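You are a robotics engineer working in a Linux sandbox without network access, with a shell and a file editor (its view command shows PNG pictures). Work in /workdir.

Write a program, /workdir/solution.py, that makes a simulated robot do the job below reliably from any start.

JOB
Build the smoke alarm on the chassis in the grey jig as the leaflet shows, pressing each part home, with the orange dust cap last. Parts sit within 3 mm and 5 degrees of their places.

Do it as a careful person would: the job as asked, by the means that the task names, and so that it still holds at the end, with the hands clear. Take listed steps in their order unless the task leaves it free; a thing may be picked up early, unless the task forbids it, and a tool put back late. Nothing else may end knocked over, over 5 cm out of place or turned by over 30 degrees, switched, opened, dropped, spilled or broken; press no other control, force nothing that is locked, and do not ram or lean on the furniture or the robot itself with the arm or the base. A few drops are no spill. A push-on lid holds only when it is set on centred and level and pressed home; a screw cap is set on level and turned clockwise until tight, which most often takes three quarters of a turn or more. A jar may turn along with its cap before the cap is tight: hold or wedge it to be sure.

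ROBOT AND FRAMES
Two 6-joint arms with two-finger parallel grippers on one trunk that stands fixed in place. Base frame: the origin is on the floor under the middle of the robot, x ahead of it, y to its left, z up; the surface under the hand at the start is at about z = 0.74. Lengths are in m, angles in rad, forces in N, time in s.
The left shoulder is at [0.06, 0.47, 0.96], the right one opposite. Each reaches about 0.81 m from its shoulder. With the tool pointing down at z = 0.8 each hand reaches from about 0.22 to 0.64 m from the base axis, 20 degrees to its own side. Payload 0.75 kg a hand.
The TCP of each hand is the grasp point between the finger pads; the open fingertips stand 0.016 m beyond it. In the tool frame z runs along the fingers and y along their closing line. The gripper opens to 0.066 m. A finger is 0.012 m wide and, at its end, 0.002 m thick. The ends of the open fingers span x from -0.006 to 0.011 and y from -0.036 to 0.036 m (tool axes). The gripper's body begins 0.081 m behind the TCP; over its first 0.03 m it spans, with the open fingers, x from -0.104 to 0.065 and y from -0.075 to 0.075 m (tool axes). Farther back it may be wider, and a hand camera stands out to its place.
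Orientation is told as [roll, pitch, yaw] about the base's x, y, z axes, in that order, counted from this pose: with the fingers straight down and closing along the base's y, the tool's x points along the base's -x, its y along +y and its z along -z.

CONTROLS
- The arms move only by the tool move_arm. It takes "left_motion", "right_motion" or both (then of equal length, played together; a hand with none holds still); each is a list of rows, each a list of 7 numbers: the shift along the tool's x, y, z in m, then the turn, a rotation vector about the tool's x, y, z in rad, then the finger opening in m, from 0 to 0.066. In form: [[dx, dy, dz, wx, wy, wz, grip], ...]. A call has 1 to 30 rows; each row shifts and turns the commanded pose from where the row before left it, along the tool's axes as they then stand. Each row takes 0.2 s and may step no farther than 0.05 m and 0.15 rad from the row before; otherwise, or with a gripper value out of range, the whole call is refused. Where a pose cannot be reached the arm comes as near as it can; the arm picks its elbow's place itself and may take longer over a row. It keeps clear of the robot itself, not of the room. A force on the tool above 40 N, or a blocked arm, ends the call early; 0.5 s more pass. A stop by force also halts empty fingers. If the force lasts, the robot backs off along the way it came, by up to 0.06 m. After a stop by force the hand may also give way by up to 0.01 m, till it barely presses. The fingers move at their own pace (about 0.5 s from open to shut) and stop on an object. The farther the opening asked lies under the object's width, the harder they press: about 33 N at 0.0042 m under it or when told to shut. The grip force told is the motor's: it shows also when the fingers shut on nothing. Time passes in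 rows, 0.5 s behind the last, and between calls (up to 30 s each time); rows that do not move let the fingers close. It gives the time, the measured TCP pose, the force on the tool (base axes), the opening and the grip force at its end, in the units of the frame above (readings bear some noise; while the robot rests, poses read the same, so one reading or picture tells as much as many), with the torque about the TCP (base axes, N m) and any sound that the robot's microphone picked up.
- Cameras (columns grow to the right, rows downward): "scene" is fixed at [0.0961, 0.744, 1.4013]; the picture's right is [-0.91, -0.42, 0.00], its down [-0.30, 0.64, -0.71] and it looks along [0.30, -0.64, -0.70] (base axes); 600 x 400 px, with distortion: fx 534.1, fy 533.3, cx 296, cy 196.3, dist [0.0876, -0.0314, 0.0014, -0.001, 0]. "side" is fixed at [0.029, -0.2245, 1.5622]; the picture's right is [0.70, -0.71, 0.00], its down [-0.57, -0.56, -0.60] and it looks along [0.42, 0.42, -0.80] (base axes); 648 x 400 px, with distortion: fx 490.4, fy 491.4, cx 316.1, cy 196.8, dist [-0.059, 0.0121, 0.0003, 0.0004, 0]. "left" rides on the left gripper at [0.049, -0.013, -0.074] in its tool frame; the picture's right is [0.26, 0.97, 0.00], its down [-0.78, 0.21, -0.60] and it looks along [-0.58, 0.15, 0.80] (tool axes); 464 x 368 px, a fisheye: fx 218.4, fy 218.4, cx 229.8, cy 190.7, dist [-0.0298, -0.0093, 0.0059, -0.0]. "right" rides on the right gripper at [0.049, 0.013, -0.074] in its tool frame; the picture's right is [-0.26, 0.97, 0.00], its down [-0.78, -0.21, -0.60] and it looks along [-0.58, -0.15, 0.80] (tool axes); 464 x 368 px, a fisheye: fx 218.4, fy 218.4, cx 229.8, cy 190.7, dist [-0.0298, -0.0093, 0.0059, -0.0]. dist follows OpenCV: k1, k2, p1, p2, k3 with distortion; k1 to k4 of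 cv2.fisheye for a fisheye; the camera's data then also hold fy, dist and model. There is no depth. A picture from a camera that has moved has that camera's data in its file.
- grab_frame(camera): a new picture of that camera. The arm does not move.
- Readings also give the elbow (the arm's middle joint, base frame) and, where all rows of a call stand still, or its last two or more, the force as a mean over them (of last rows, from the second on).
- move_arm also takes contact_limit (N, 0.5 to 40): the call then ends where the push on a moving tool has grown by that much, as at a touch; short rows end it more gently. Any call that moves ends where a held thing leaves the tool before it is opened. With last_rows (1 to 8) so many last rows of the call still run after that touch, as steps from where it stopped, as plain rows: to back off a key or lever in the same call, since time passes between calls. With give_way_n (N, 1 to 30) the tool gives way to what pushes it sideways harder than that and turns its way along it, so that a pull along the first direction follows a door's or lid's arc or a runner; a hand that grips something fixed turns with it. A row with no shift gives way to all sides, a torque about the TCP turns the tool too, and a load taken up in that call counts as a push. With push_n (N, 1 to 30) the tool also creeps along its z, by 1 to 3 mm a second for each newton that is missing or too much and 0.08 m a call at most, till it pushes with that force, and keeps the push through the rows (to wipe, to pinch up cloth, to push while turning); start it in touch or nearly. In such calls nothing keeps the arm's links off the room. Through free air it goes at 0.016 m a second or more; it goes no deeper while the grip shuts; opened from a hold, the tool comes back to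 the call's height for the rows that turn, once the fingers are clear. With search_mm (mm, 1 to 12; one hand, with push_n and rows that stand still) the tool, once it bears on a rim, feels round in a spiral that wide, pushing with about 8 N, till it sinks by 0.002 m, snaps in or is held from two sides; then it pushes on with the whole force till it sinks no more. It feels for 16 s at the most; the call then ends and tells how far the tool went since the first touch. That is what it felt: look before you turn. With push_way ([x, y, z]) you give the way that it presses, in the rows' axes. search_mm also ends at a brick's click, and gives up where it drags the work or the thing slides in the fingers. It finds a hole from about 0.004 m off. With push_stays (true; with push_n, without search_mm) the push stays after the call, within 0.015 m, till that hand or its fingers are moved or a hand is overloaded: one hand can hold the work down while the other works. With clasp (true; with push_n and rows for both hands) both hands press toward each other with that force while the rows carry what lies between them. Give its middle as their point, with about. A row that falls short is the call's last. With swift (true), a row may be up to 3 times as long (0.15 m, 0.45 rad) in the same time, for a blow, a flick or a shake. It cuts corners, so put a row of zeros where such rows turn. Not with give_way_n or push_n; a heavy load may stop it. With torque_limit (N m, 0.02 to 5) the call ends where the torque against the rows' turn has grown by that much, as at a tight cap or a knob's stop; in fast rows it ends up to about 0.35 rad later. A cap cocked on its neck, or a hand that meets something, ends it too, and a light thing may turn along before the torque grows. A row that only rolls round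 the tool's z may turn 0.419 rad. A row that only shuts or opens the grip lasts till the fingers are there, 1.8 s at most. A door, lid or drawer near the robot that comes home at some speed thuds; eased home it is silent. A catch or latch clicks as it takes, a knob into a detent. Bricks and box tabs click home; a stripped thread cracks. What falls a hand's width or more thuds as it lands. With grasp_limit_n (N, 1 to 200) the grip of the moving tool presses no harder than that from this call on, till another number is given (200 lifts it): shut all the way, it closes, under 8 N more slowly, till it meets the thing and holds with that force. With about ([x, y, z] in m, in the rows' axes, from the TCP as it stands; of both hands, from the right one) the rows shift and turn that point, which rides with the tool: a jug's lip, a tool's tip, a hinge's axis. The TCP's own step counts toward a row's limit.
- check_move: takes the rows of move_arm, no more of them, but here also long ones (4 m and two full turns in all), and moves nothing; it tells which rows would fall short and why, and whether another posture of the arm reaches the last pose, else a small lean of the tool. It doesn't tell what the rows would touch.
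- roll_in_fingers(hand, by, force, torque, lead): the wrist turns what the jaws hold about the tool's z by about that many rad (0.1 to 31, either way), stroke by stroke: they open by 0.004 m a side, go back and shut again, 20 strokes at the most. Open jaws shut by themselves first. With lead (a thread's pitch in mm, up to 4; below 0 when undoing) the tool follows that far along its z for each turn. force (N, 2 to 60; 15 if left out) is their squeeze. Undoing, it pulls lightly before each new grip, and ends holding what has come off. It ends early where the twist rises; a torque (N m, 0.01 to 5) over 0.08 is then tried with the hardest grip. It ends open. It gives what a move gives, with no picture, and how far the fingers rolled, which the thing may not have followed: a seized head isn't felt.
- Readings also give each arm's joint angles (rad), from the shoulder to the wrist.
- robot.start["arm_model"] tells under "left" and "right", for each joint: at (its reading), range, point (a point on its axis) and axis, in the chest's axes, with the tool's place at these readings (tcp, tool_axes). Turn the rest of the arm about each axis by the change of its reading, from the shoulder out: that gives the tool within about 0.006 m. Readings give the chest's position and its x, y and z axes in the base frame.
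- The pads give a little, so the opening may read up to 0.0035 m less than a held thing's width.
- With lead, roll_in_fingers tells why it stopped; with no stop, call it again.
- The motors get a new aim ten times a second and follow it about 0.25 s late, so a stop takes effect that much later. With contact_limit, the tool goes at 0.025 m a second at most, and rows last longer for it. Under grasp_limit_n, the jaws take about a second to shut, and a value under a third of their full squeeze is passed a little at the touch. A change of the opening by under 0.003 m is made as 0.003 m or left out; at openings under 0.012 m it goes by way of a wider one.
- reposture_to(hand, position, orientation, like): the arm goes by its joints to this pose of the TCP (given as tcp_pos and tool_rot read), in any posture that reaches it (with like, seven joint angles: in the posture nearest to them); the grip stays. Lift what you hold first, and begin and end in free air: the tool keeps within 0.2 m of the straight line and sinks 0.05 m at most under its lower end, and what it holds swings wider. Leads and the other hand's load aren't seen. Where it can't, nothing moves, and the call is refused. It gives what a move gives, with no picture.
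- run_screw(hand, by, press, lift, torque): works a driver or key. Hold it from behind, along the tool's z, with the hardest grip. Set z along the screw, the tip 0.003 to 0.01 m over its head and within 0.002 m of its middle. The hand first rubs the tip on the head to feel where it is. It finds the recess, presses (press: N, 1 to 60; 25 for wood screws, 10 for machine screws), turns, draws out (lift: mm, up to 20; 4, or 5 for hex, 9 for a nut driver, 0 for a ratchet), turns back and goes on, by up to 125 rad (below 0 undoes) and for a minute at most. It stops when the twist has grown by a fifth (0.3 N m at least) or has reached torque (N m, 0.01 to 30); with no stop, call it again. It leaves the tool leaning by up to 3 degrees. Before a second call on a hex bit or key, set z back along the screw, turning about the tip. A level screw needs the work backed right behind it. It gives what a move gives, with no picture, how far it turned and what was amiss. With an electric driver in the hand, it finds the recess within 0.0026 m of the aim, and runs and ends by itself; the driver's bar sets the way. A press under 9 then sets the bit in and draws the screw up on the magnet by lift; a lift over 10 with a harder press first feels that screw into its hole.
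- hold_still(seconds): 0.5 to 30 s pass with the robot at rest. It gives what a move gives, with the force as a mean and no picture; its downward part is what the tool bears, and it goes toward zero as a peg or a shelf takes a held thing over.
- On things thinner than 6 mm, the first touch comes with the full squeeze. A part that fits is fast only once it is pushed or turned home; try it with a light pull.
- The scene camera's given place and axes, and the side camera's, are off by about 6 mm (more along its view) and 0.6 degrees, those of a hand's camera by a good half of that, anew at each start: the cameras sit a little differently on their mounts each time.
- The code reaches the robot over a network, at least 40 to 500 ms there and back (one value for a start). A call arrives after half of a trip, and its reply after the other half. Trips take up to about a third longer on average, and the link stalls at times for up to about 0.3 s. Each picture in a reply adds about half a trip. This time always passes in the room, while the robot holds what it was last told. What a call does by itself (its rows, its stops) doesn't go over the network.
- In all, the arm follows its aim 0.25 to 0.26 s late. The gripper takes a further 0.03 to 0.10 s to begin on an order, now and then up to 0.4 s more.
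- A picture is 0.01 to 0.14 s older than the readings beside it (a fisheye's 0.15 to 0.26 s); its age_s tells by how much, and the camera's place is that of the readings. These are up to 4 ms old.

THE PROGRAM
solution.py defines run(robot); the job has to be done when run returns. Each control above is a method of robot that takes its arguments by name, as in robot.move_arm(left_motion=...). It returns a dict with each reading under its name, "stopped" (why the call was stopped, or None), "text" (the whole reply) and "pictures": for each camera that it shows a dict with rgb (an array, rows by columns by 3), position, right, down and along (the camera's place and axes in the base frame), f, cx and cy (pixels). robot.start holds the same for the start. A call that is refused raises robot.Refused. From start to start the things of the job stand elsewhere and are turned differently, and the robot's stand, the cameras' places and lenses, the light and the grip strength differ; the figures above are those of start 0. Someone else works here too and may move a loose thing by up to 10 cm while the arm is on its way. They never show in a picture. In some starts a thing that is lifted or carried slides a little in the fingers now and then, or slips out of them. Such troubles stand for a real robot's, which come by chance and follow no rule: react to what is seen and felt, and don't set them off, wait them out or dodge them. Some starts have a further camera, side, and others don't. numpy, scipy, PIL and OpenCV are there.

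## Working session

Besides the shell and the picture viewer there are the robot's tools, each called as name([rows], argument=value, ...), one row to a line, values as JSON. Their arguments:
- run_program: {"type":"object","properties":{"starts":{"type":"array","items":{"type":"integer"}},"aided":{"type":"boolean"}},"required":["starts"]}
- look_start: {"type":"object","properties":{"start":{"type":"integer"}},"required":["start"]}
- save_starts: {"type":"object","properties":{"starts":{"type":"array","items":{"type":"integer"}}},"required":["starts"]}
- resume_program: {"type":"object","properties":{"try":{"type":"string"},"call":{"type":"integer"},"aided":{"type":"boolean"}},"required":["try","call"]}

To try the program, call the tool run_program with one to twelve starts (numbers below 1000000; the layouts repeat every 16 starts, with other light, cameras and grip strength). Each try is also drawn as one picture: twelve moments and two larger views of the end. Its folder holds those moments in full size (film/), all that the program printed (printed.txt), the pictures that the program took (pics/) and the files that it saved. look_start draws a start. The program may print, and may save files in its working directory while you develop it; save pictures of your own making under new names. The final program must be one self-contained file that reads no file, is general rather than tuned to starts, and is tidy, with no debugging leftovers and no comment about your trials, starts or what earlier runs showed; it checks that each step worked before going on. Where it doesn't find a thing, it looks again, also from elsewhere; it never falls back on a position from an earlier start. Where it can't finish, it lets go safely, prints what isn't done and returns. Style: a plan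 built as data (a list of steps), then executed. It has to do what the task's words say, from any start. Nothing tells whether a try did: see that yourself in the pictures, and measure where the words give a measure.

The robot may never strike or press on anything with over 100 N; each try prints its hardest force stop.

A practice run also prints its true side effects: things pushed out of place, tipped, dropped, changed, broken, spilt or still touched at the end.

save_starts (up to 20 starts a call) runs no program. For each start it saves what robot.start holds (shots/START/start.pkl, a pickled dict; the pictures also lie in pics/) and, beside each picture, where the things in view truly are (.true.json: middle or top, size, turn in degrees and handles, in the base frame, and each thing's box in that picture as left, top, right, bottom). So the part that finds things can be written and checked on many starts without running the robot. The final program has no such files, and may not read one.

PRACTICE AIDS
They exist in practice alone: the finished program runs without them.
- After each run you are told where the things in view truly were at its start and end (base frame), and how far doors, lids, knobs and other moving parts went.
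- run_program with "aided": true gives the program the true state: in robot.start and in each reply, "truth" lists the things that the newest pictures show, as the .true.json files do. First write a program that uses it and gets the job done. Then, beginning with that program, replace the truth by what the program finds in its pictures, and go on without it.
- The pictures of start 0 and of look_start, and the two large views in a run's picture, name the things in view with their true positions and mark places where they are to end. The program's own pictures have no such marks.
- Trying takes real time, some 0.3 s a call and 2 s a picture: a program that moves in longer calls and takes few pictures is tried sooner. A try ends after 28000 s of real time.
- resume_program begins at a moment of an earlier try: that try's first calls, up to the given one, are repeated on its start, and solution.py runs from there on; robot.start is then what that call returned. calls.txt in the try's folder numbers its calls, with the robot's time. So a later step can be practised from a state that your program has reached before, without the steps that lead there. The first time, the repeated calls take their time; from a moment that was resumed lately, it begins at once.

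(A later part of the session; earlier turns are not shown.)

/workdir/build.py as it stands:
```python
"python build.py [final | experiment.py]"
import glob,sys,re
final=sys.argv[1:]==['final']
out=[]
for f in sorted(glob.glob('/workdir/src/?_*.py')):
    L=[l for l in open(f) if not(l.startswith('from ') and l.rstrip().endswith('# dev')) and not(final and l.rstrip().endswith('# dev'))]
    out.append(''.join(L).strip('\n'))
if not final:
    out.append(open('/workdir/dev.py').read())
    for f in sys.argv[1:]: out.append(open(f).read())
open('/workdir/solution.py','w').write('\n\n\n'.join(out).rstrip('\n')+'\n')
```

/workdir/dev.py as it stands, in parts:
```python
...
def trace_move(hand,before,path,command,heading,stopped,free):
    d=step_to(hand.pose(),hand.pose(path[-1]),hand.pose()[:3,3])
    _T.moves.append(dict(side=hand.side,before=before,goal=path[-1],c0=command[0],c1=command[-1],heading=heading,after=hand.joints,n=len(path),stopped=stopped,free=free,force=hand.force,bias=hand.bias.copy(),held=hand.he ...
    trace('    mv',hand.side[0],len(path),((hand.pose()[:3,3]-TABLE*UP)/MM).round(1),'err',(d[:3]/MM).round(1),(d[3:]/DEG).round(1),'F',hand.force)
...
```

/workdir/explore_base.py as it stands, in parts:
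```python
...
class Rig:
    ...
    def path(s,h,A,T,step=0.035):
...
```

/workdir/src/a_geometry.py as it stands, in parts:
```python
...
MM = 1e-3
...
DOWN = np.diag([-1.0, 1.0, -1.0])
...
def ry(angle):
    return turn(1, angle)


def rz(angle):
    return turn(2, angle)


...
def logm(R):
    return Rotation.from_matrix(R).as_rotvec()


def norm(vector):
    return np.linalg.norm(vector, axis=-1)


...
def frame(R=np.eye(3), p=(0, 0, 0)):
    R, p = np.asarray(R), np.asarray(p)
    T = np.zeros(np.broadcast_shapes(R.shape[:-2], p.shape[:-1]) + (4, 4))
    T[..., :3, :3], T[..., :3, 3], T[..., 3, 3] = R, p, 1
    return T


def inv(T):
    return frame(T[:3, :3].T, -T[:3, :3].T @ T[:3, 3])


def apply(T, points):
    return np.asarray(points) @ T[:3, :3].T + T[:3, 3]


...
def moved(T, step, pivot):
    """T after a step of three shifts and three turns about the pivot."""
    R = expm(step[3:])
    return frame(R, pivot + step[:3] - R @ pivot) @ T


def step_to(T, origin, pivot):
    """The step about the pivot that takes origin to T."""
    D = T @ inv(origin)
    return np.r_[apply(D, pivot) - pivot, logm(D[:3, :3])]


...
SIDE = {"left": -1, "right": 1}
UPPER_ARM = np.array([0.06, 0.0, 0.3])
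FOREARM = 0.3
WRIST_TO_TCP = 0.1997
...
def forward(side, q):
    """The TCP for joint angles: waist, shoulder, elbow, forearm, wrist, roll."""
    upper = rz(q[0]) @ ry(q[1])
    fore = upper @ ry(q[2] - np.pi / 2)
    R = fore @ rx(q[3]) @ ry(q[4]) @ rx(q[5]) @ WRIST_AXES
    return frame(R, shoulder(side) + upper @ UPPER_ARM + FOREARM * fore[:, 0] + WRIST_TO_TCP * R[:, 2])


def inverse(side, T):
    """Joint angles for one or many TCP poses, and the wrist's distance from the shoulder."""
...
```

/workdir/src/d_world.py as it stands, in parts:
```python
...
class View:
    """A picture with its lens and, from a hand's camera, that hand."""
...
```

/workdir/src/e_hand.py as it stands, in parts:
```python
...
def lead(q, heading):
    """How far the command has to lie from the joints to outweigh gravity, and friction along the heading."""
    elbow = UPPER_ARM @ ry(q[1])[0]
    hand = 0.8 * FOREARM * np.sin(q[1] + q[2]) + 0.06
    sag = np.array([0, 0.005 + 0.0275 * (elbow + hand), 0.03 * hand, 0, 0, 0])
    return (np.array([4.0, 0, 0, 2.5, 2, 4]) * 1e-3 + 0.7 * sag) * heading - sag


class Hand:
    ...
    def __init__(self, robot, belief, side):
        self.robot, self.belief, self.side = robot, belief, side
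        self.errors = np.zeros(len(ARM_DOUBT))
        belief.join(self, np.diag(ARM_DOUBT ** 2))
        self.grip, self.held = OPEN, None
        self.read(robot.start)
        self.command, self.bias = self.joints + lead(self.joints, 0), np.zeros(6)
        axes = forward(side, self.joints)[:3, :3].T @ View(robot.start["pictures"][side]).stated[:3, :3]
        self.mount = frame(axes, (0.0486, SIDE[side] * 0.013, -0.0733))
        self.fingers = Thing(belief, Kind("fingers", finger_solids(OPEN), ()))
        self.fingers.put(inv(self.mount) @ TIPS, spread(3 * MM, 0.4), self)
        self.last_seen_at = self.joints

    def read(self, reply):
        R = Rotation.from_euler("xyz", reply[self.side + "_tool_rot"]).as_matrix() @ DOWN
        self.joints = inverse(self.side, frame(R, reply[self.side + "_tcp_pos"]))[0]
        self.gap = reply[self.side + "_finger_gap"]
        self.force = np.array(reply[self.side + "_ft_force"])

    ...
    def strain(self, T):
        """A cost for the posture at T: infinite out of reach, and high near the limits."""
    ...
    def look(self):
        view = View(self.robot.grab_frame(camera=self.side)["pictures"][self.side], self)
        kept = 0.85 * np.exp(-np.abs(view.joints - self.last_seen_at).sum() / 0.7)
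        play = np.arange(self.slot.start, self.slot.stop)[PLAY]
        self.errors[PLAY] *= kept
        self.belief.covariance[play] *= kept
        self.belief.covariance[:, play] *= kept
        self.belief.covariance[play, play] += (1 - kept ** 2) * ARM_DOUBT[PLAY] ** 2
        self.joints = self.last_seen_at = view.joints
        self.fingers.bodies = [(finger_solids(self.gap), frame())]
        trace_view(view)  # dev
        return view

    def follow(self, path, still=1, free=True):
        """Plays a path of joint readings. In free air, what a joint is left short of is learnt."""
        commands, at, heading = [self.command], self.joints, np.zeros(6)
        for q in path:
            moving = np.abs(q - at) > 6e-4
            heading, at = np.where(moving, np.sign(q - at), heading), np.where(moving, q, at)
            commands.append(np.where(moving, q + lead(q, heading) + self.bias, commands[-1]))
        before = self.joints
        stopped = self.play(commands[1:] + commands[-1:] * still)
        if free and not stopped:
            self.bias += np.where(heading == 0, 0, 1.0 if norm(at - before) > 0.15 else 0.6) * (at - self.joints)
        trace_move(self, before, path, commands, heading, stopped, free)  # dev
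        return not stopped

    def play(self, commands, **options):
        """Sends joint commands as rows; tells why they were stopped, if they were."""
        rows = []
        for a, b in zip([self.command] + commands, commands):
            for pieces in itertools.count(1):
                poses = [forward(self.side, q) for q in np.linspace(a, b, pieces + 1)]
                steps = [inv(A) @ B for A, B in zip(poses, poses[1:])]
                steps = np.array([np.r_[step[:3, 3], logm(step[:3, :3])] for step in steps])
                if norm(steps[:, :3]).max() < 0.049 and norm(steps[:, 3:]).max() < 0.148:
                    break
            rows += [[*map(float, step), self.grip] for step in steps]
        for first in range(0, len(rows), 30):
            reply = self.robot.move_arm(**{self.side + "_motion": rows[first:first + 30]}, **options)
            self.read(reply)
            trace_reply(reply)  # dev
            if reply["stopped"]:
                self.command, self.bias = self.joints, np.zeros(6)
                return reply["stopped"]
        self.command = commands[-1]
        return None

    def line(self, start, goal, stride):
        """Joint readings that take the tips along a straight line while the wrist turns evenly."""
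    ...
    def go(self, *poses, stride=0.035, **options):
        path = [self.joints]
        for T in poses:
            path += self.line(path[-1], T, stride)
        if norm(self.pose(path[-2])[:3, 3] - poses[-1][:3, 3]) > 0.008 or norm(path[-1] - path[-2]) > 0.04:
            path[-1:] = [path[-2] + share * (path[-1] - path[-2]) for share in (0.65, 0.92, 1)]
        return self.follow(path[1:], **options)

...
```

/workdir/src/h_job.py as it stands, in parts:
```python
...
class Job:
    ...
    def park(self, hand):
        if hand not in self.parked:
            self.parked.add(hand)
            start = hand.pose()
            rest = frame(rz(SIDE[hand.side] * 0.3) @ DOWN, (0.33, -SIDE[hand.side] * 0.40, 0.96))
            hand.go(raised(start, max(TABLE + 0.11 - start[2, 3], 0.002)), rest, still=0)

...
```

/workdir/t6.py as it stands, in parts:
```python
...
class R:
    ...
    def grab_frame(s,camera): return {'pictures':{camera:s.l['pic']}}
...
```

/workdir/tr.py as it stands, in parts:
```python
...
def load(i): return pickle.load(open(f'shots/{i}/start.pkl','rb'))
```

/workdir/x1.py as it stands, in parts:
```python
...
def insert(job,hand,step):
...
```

View /workdir/v/a.png

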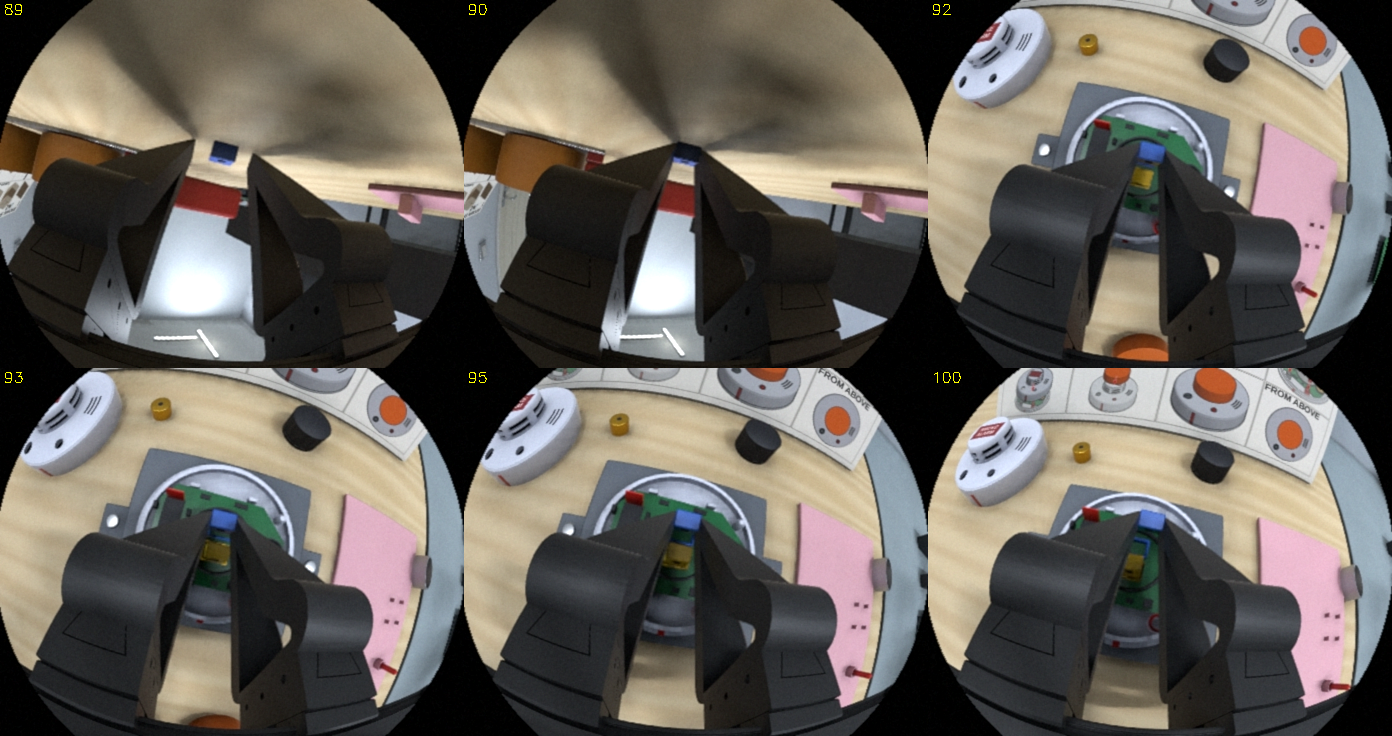

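```bash
cd /workdir; python - <<'E'
s=open('src/a_geometry.py').read()
s=s.replace("UPPER_ARM = np.array([0.06, 0.0, 0.3])","UPPER_ARM = np.array([0.05955, 0.0, 0.3])")
open('src/a_geometry.py','w').write(s)
s=open('src/e_hand.py').read()
s=s.replace("self.command, self.bias = self.joints + lead(self.joints, 0), np.zeros(6)","self.command = self.joints + lead(self.joints, 0)")
s=s.replace(" + self.bias","")
s=s.replace("self.bias += np.where(heading == 0, 0, 1.0 if norm(at - before) > 0.15 else 0.6) * (at - self.joints)","share = 1.0 if norm(at - before) > 0.15 else 0.6\n            self.command = self.command + share * np.abs(heading) * (self.joints - at)")
s=s.replace('''            if reply["stopped"]:
                self.command, self.bias = self.joints, np.zeros(6)
                return reply["stopped"]
        self.command = commands[-1]
        return None
''','''            if reply["stopped"] or "out of reach" in reply["text"]:
                self.command = self.joints + (0 if reply["stopped"] else lead(self.joints, 0))
                return False
        self.command = commands[-1]
        return True
''')
s=s.replace('''tells why they were stopped, if they were."""''','''tells whether they all ran."""''')
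s=s.replace('''        stopped = self.play(commands[1:] + commands[-1:] * still)
        if free and not stopped:''','''        ran = self.play(commands[1:] + commands[-1:] * still)
        if free and ran:''').replace("heading, stopped, free)  # dev\n        return not stopped","heading, not ran, free)  # dev\n        return ran")
s=s.replace('''        axes = forward(side, self.joints)[:3, :3].T @ View(robot.start["pictures"][side]).stated[:3, :3]
        self.mount = frame(axes, (0.0486, SIDE[side] * 0.013, -0.0733))
''','''        self.mount, self.looks = inv(forward(side, self.joints)) @ View(robot.start["pictures"][side]).stated, 1
''')
s=s.replace('''        view = View(self.robot.grab_frame(camera=self.side)["pictures"][self.side], self)
''','''        picture = self.robot.grab_frame(camera=self.side)["pictures"][self.side]
        self.looks += 1
        mount, pivot = inv(forward(self.side, self.joints)) @ View(picture).stated, self.mount[:3, 3]
        self.mount = moved(self.mount, step_to(mount, self.mount, pivot) / self.looks, pivot)
        view = View(picture, self)
''')
open('src/e_hand.py','w').write(s)
s=open('dev.py').read()
s=s.replace("bias=hand.bias.copy(),","")
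open('dev.py','w').write(s)
E
cat > x2.py <<'E'
def run(robot):
    job=Job(robot); log=[]; rng=np.random.default_rng(1)
    for h in job.hands: job.park(h)
    for h in job.hands:
        h.go(frame(DOWN,(0.38,-SIDE[h.side]*0.25,0.92))); n=0
        while n<330:
            T=frame(rz(rng.uniform(0,6.3))@ry(rng.uniform(-1,1))@rz(rng.choice([0,rng.uniform(-3,3)]))@DOWN,(rng.uniform(.22,.5 if n%2 else .33),-SIDE[h.side]*rng.uniform(-.2,.42),rng.uniform(.745,.88)))
            if not np.isfinite(h.strain(T)): continue
            n+=1; path=h.line(h.joints,T,0.04); P=[forward(h.side,q) for q in [h.joints]+path][::2]+[forward(h.side,path[-1])]
            rows=[[*map(float,(inv(A)@B)[:3,3]),*map(float,logm((inv(A)@B)[:3,:3])),0.066] for A,B in zip(P,P[1:])]
            try: t=robot.check_move(**{h.side+'_motion':rows})['text']
            except Exception as e: t='REF '+str(e)
            log.append((h.side,path[-1],len(rows),t,[inverse(h.side,p)[0] for p in P]))
        job.parked.discard(h); job.park(h)
    pickle.dump(log,open('log.pkl','wb'))
E
python build.py x2.py
```

```text
(no output)
```

run_program(starts=[8], aided=true)

```text
start 8: the program ran to its end; ended at 101 s after 666 calls; force stops 0; side effects: none; picture: runs/011_start8/film.png
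truly, at the start (base frame, m): insect screen middle [0.632, -0.163, 0.749], turned 74.0 degrees; test plunger middle [0.397, -0.093, 0.756], turned -58.0 degrees; red light pipe middle [0.422, -0.23, 0.761], turned 84.0 degrees; small circuit board middle [0.307, -0.042, 0.747], turned -97.0 degrees; blue light emitter middle [0.387, -0.035, 0.744], turned 148.0 degrees; yellow light sensor middle [0.299, -0.206, 0.744], turned 99.0 degrees; lithium cell middle [0.38, -0.313, 0.748], turned 89.0 degrees; brass horn middle [0.326, -0.136, 0.748], turned 85.0 degrees; smoke chamber middle [0.414, 0.022, 0.753], turned 180.0 degrees; alarm cover middle [0.577, 0.119, 0.764], turned 178.0 degrees; orange dust cap middle [0.395, 0.096, 0.75], turned -74.0 degrees; pink parts holder middle [0.455, -0.202, 0.747], turned -96.0 degrees; pink board rest middle [0.325, 0.07, 0.747], turned -90.0 degrees; alarm chassis middle [0.52, -0.06, 0.758], turned -90.0 degrees; standby battery middle [0.575, -0.57, 0.771], turned -88.0 degrees; main circuit board middle [0.465, -0.615, 0.769], turned -90.0 degrees
truly, at the end (base frame, m): insect screen middle [0.632, -0.163, 0.749], turned 74.0 degrees; test plunger middle [0.397, -0.093, 0.756], turned -58.0 degrees; red light pipe middle [0.422, -0.23, 0.761], turned 84.0 degrees; small circuit board middle [0.307, -0.042, 0.747], turned -97.0 degrees; blue light emitter middle [0.387, -0.035, 0.744], turned 148.0 degrees; yellow light sensor middle [0.299, -0.206, 0.744], turned 99.0 degrees; lithium cell middle [0.38, -0.313, 0.748], turned 89.0 degrees; brass horn middle [0.326, -0.136, 0.748], turned 85.0 degrees; smoke chamber middle [0.414, 0.022, 0.753], turned 180.0 degrees; alarm cover middle [0.577, 0.119, 0.764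], turned 178.0 degrees; orange dust cap middle [0.395, 0.096, 0.75], turned -74.0 degrees; brown shipping carton right bottom flap middle [0.338, 0.54, 0.745], turned to -0.0 degrees (shut 90.0, open 0.0); red tape gun middle [0.474, 0.312, 0.769], turned 5.0 degrees; brown shipping carton back bottom flap middle [0.334, 0.575, 0.752], turned to 0.0 degrees (shut 90.0, open 0.0); brown shipping carton right wall middle [0.44, 0.54, 0.745], turned to 2.0 degrees (shut 90.0, open 0.0); brown shipping carton back wall middle [0.44, 0.575, 0.752], turned to 178.0 degrees (shut 90.0, open 0.0)
truly, parts that move: brown shipping carton right bottom flap turns from 90 (shut) to 0 (open) degrees: -0 at the start, -0 to -0 on the way, -0 at the end; brown shipping carton back bottom flap turns from 90 (shut) to 0 (open) degrees: 0 at the start, 0 to 0 on the way, 0 at the end; brown shipping carton right wall turns from 90 (shut) to 0 (open) degrees: 2 at the start, 2 to 2 on the way, 2 at the end; brown shipping carton back wall turns from 90 (shut) to 0 (open) degrees: 178 at the start, 178 to 178 on the way, 178 at the end
```

```bash
cd /workdir; cat > t13.py <<'E'
import pickle,sys,numpy as np,re,collections
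sys.path.insert(0,'src')
from a_geometry import *
L=pickle.load(open('runs/011_start8/log.pkl','rb'))
C=collections.Counter(re.sub(r'[-\d.]+','#',l[3])[:150] for l in L)
for k,v in C.most_common(8): print(v,k)
print([l[3] for l in L if 'body' in l[3]][0][:700])
img=np.full((700,1400,3),255,np.uint8)
for side,q,n,t,Q in L:
    T=forward(side,q); w=T[:3,3]-WRIST_TO_TCP*T[:3,2]; body=T[:3,3]-0.1*T[:3,2]-0.104*T[:3,0]
    col=(0,0,255) if 'body' in t else (0,160,0) if 'short' not in t or 'no row' in t.lower() else (255,0,0)
    cv2.circle(img,(int(350-w[1]*700),int(650-w[0]*1000)),3,col,-1)
    cv2.circle(img,(int(1050+q[5]*100),int(650-q[4]*280)),3,col,-1)
for x in(.1,.2,.3): cv2.line(img,(0,int(650-x*1000)),(700,int(650-x*1000)),(200,200,200))
for y in(-.3,-.2,-.1,0,.1,.2,.3): cv2.line(img,(int(350-y*700),0),(int(350-y*700),700),(200,200,200))
cv2.imwrite('v/a.png',img)
E
python t13.py
```

```text
623 every row is in reach
8 right hand would fall short: row #, # (row #: the arm would meet the robot's body; short by # m and # rad; no clear posture reaches the last pose from
6 left hand would fall short: row #, # (row #: the arm would meet the robot's body; short by # m and # rad; no clear posture reaches the last pose from 
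5 right hand would fall short: row #, #, # (row #: the arm would meet the robot's body; short by # m and # rad; no clear posture reaches the last pose f
4 left hand would fall short: row # (row #: the arm would meet the robot's body; short by # m and # rad; no clear posture reaches the last pose from her
4 left hand would fall short: row #, #, # (row #: the arm would meet the robot's body; short by # m and # rad; no clear posture reaches the last pose fr
4 right hand would fall short: row #, #, #, # (row #: the arm would meet the robot's body; short by # m and # rad; no clear posture reaches the last pos
3 right hand would fall short: row # (row #: the arm would meet the robot's body; short by # m and # rad; no clear posture reaches the last pose from he
left hand would fall short: row 7, 8 (row 7: the arm would meet the robot's body; short by 0.013 m and 0.157 rad; no clear posture reaches the last pose from here; it does with the tool turned by [-0.262, 0.017, -0.035] rad about the base axes)
```

View /workdir/v/a.png

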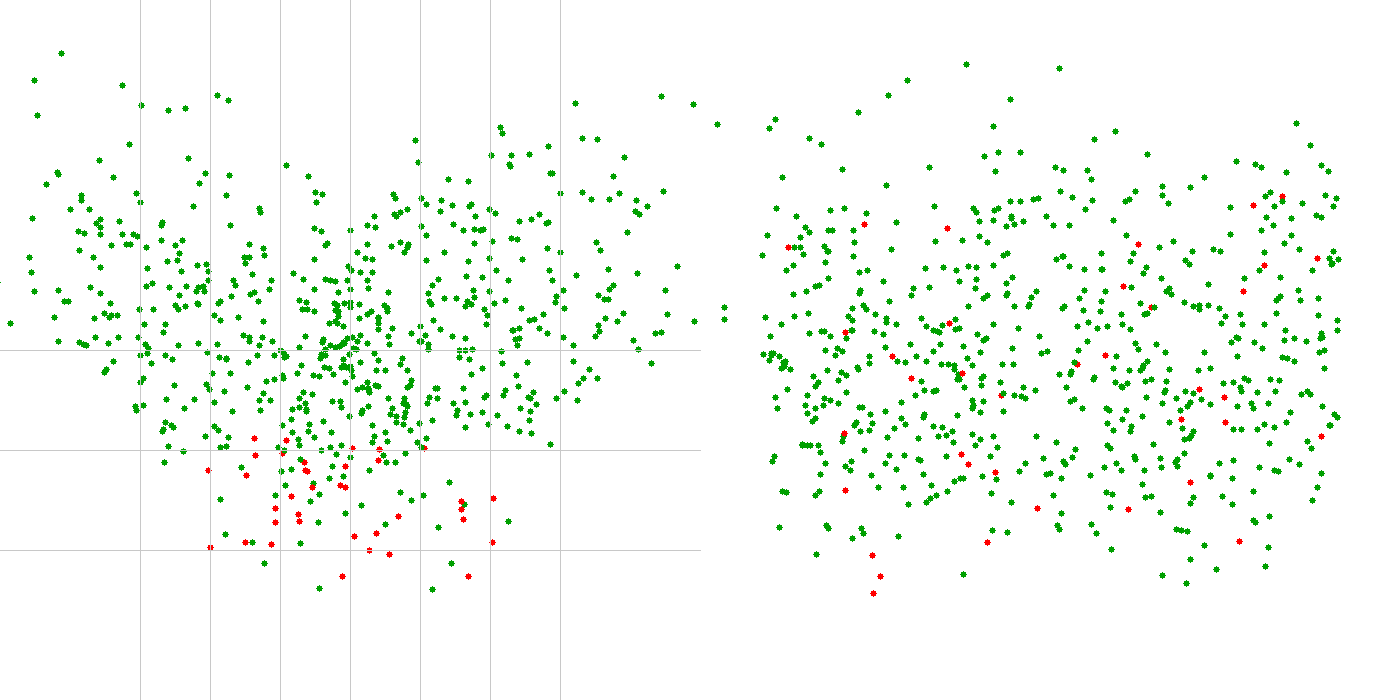

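```bash
cd /workdir; cat >> t13.py <<'E'
cl=np.array([(x,y,z) for z in (-81,-111) for x in (-104,65) for y in (-75,75)]+[(0,0,-200),(0,0,0)])*MM
img[:]=255
for side,q,n,t,Q in L:
    P=apply(forward(side,q),cl); p=P[P[:,0].argmin()]
    col=(0,0,255) if 'body' in t else (0,160,0)
    cv2.circle(img,(int(350-p[1]*700),int(650-p[0]*2000)),3,col,-1); cv2.circle(img,(int(800+(p[2]-.74)*1500),int(650-p[0]*2000)),3,col,-1)
for x in(.05,.1,.15,.2,.25): cv2.line(img,(0,int(650-x*2000)),(1400,int(650-x*2000)),(200,200,200))
for z in(.8,.9,1): cv2.line(img,(int(800+(z-.74)*1500),0),(int(800+(z-.74)*1500),700),(200,200,200))
cv2.imwrite('v/a.png',cv2.resize(img[200:],None,fx=.8,fy=.8))
E
python t13.py >/dev/null
```

```text
(no output)
```

View /workdir/v/a.png

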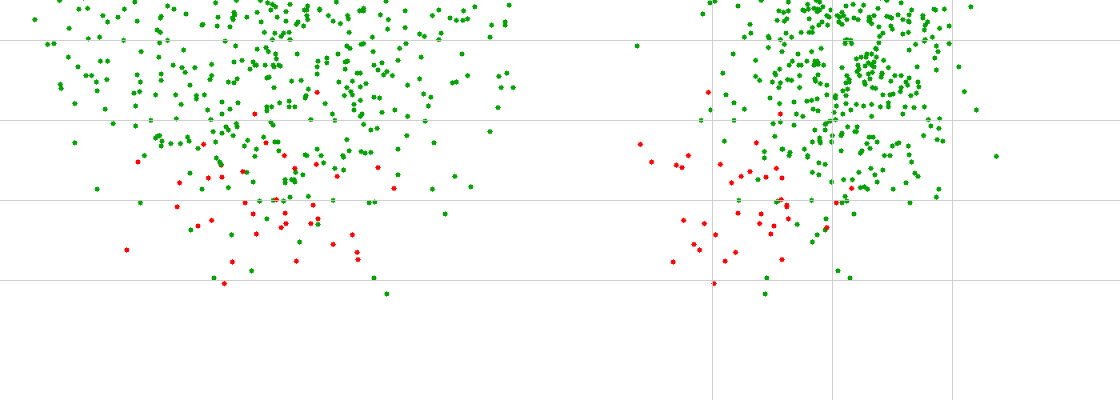

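```bash
cd /workdir && ls && wc -l src/*.py x1.py dev.py build.py && cat build.py && cat src/a_geometry.py
```

```text
build.py
cal.py
cam.py
dev.py
ex1.py
ex2.py
ex3.py
ex4.py
explore_base.py
fT.pkl
ffit.py
ffit2.py
fits
fp.json
fz.py
geo.py
kin.py
lay.py
models0.py
models1.py
mont.py
o1.txt
o2.txt
obs.pkl
obs.py
par_board.json
par_chassis.json
par_cover.json
pics
pv.py
ren.py
runs
sheet.py
shots
show.py
solution.py
src
start0
t1.py
t10.py
t11.py
t12.py
t13.py
t2.py
t3.py
t4.py
t5.py
t6.py
t7.py
t8.py
t9.py
tg.sh
tr.py
trace.txt
v
x1.py
x2.py
  149 src/a_geometry.py
  388 src/b_vision.py
  137 src/c_models.py
  212 src/d_world.py
  177 src/e_hand.py
  129 src/f_planner.py
  258 src/h_job.py
   97 x1.py
   31 dev.py
   11 build.py
 1589 total
"python build.py [final | experiment.py]"
import glob,sys,re
final=sys.argv[1:]==['final']
out=[]
for f in sorted(glob.glob('/workdir/src/?_*.py')):
    L=[l for l in open(f) if not(l.startswith('from ') and l.rstrip().endswith('# dev')) and not(final and l.rstrip().endswith('# dev'))]
    out.append(''.join(L).strip('\n'))
if not final:
    out.append(open('/workdir/dev.py').read())
    for f in sys.argv[1:]: out.append(open(f).read())
open('/workdir/solution.py','w').write('\n\n\n'.join(out).rstrip('\n')+'\n')
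import itertools
from dataclasses import dataclass, field

import cv2
import numpy as np
from scipy.spatial import ConvexHull
from scipy.spatial.transform import Rotation

cv2.setNumThreads(1)

# ---------------------------------------------------------------- geometry

MM = 1e-3
DEG = np.pi / 180
UP = np.array([0.0, 0.0, 1.0])
DOWN = np.diag([-1.0, 1.0, -1.0])
TABLE = 0.74


def turn(axis, angle):
    """Rotation about one coordinate axis; takes arrays of angles too."""
    angle = np.asarray(angle, float)
    i, j = (axis + 1) % 3, (axis + 2) % 3
    R = np.zeros(angle.shape + (3, 3))
    R[..., axis, axis] = 1
    R[..., i, i] = R[..., j, j] = np.cos(angle)
    R[..., j, i] = np.sin(angle)
    R[..., i, j] = -np.sin(angle)
    return R


def rx(angle):
    return turn(0, angle)


def ry(angle):
    return turn(1, angle)


def rz(angle):
    return turn(2, angle)


def expm(vector):
    return cv2.Rodrigues(np.asarray(vector, float))[0]


def logm(R):
    return Rotation.from_matrix(R).as_rotvec()


def norm(vector):
    return np.linalg.norm(vector, axis=-1)


def angle_between(a, b):
    return np.arctan2(norm(np.cross(a, b)), np.dot(a, b))


def swing(a, b):
    """The smallest rotation that takes direction a to direction b."""
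    axis = np.cross(a, b)
    if norm(axis) < 1e-9:
        axis = np.cross(a, [0.6, 0.48, 0.64])
    return expm(axis / norm(axis) * angle_between(a, b))


def frame(R=np.eye(3), p=(0, 0, 0)):
    R, p = np.asarray(R), np.asarray(p)
    T = np.zeros(np.broadcast_shapes(R.shape[:-2], p.shape[:-1]) + (4, 4))
    T[..., :3, :3], T[..., :3, 3], T[..., 3, 3] = R, p, 1
    return T


def inv(T):
    return frame(T[:3, :3].T, -T[:3, :3].T @ T[:3, 3])


def apply(T, points):
    return np.asarray(points) @ T[:3, :3].T + T[:3, 3]


def shifted(T, by):
    return frame(p=by) @ T


def raised(T, by):
    return shifted(T, by * UP)


def moved(T, step, pivot):
    """T after a step of three shifts and three turns about the pivot."""
    R = expm(step[3:])
    return frame(R, pivot + step[:3] - R @ pivot) @ T


def step_to(T, origin, pivot):
    """The step about the pivot that takes origin to T."""
    D = T @ inv(origin)
    return np.r_[apply(D, pivot) - pivot, logm(D[:3, :3])]


def spread(metres, degrees):
    """Covariance of a pose from one or three deviations of place and of turn."""
    return np.diag(np.r_[np.ones(3) * metres, np.ones(3) * degrees * DEG] ** 2)


# ---------------------------------------------------------------- kinematics

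SIDE = {"left": -1, "right": 1}
UPPER_ARM = np.array([0.05955, 0.0, 0.3])
FOREARM = 0.3
WRIST_TO_TCP = 0.1997
WRIST_AXES = np.array([[0.0, 0, 1], [0, 1, 0], [-1, 0, 0]])


def shoulder(side):
    return np.array([0.06, -SIDE[side] * 0.47, 0.96])


def forward(side, q):
    """The TCP for joint angles: waist, shoulder, elbow, forearm, wrist, roll."""
    upper = rz(q[0]) @ ry(q[1])
    fore = upper @ ry(q[2] - np.pi / 2)
    R = fore @ rx(q[3]) @ ry(q[4]) @ rx(q[5]) @ WRIST_AXES
    return frame(R, shoulder(side) + upper @ UPPER_ARM + FOREARM * fore[:, 0] + WRIST_TO_TCP * R[:, 2])


def inverse(side, T):
    """Joint angles for one or many TCP poses, and the wrist's distance from the shoulder."""
    wrist = T[..., :3, 3] - WRIST_TO_TCP * T[..., :3, 2] - shoulder(side)
    reach, upper, crook = norm(wrist), norm(UPPER_ARM), np.arctan2(UPPER_ARM[0], UPPER_ARM[2])
    lift = np.arccos(np.clip((upper ** 2 + reach ** 2 - FOREARM ** 2) / (2 * upper * reach), -1, 1))
    bend = np.arccos(np.clip((upper ** 2 + FOREARM ** 2 - reach ** 2) / (2 * upper * FOREARM), -1, 1))
    waist = np.arctan2(wrist[..., 1], wrist[..., 0])
    pitch = np.arccos(wrist[..., 2] / reach) - lift - crook
    elbow = np.pi - bend + crook
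    M = np.swapaxes(rz(waist) @ ry(pitch + elbow - np.pi / 2), -1, -2) @ T[..., :3, :3] @ WRIST_AXES.T
    return np.stack([waist, pitch, elbow, np.arctan2(M[..., 1, 0], -M[..., 2, 0]),
                     np.arccos(np.clip(M[..., 0, 0], -1, 1)), np.arctan2(M[..., 0, 1], M[..., 0, 2])], -1), reach


def jacobian(pose_at, at, pivot):
    """Steps about the pivot for a unit change of each argument of pose_at."""
    base, columns = inv(pose_at(at)), []
    for nudge in np.eye(len(at)) * 1e-6:
        D = pose_at(at + nudge) @ base
        columns.append(np.r_[apply(D, pivot) - pivot, D[2, 1], D[0, 2], D[1, 0]] / 1e-6)
    return np.array(columns).T
```

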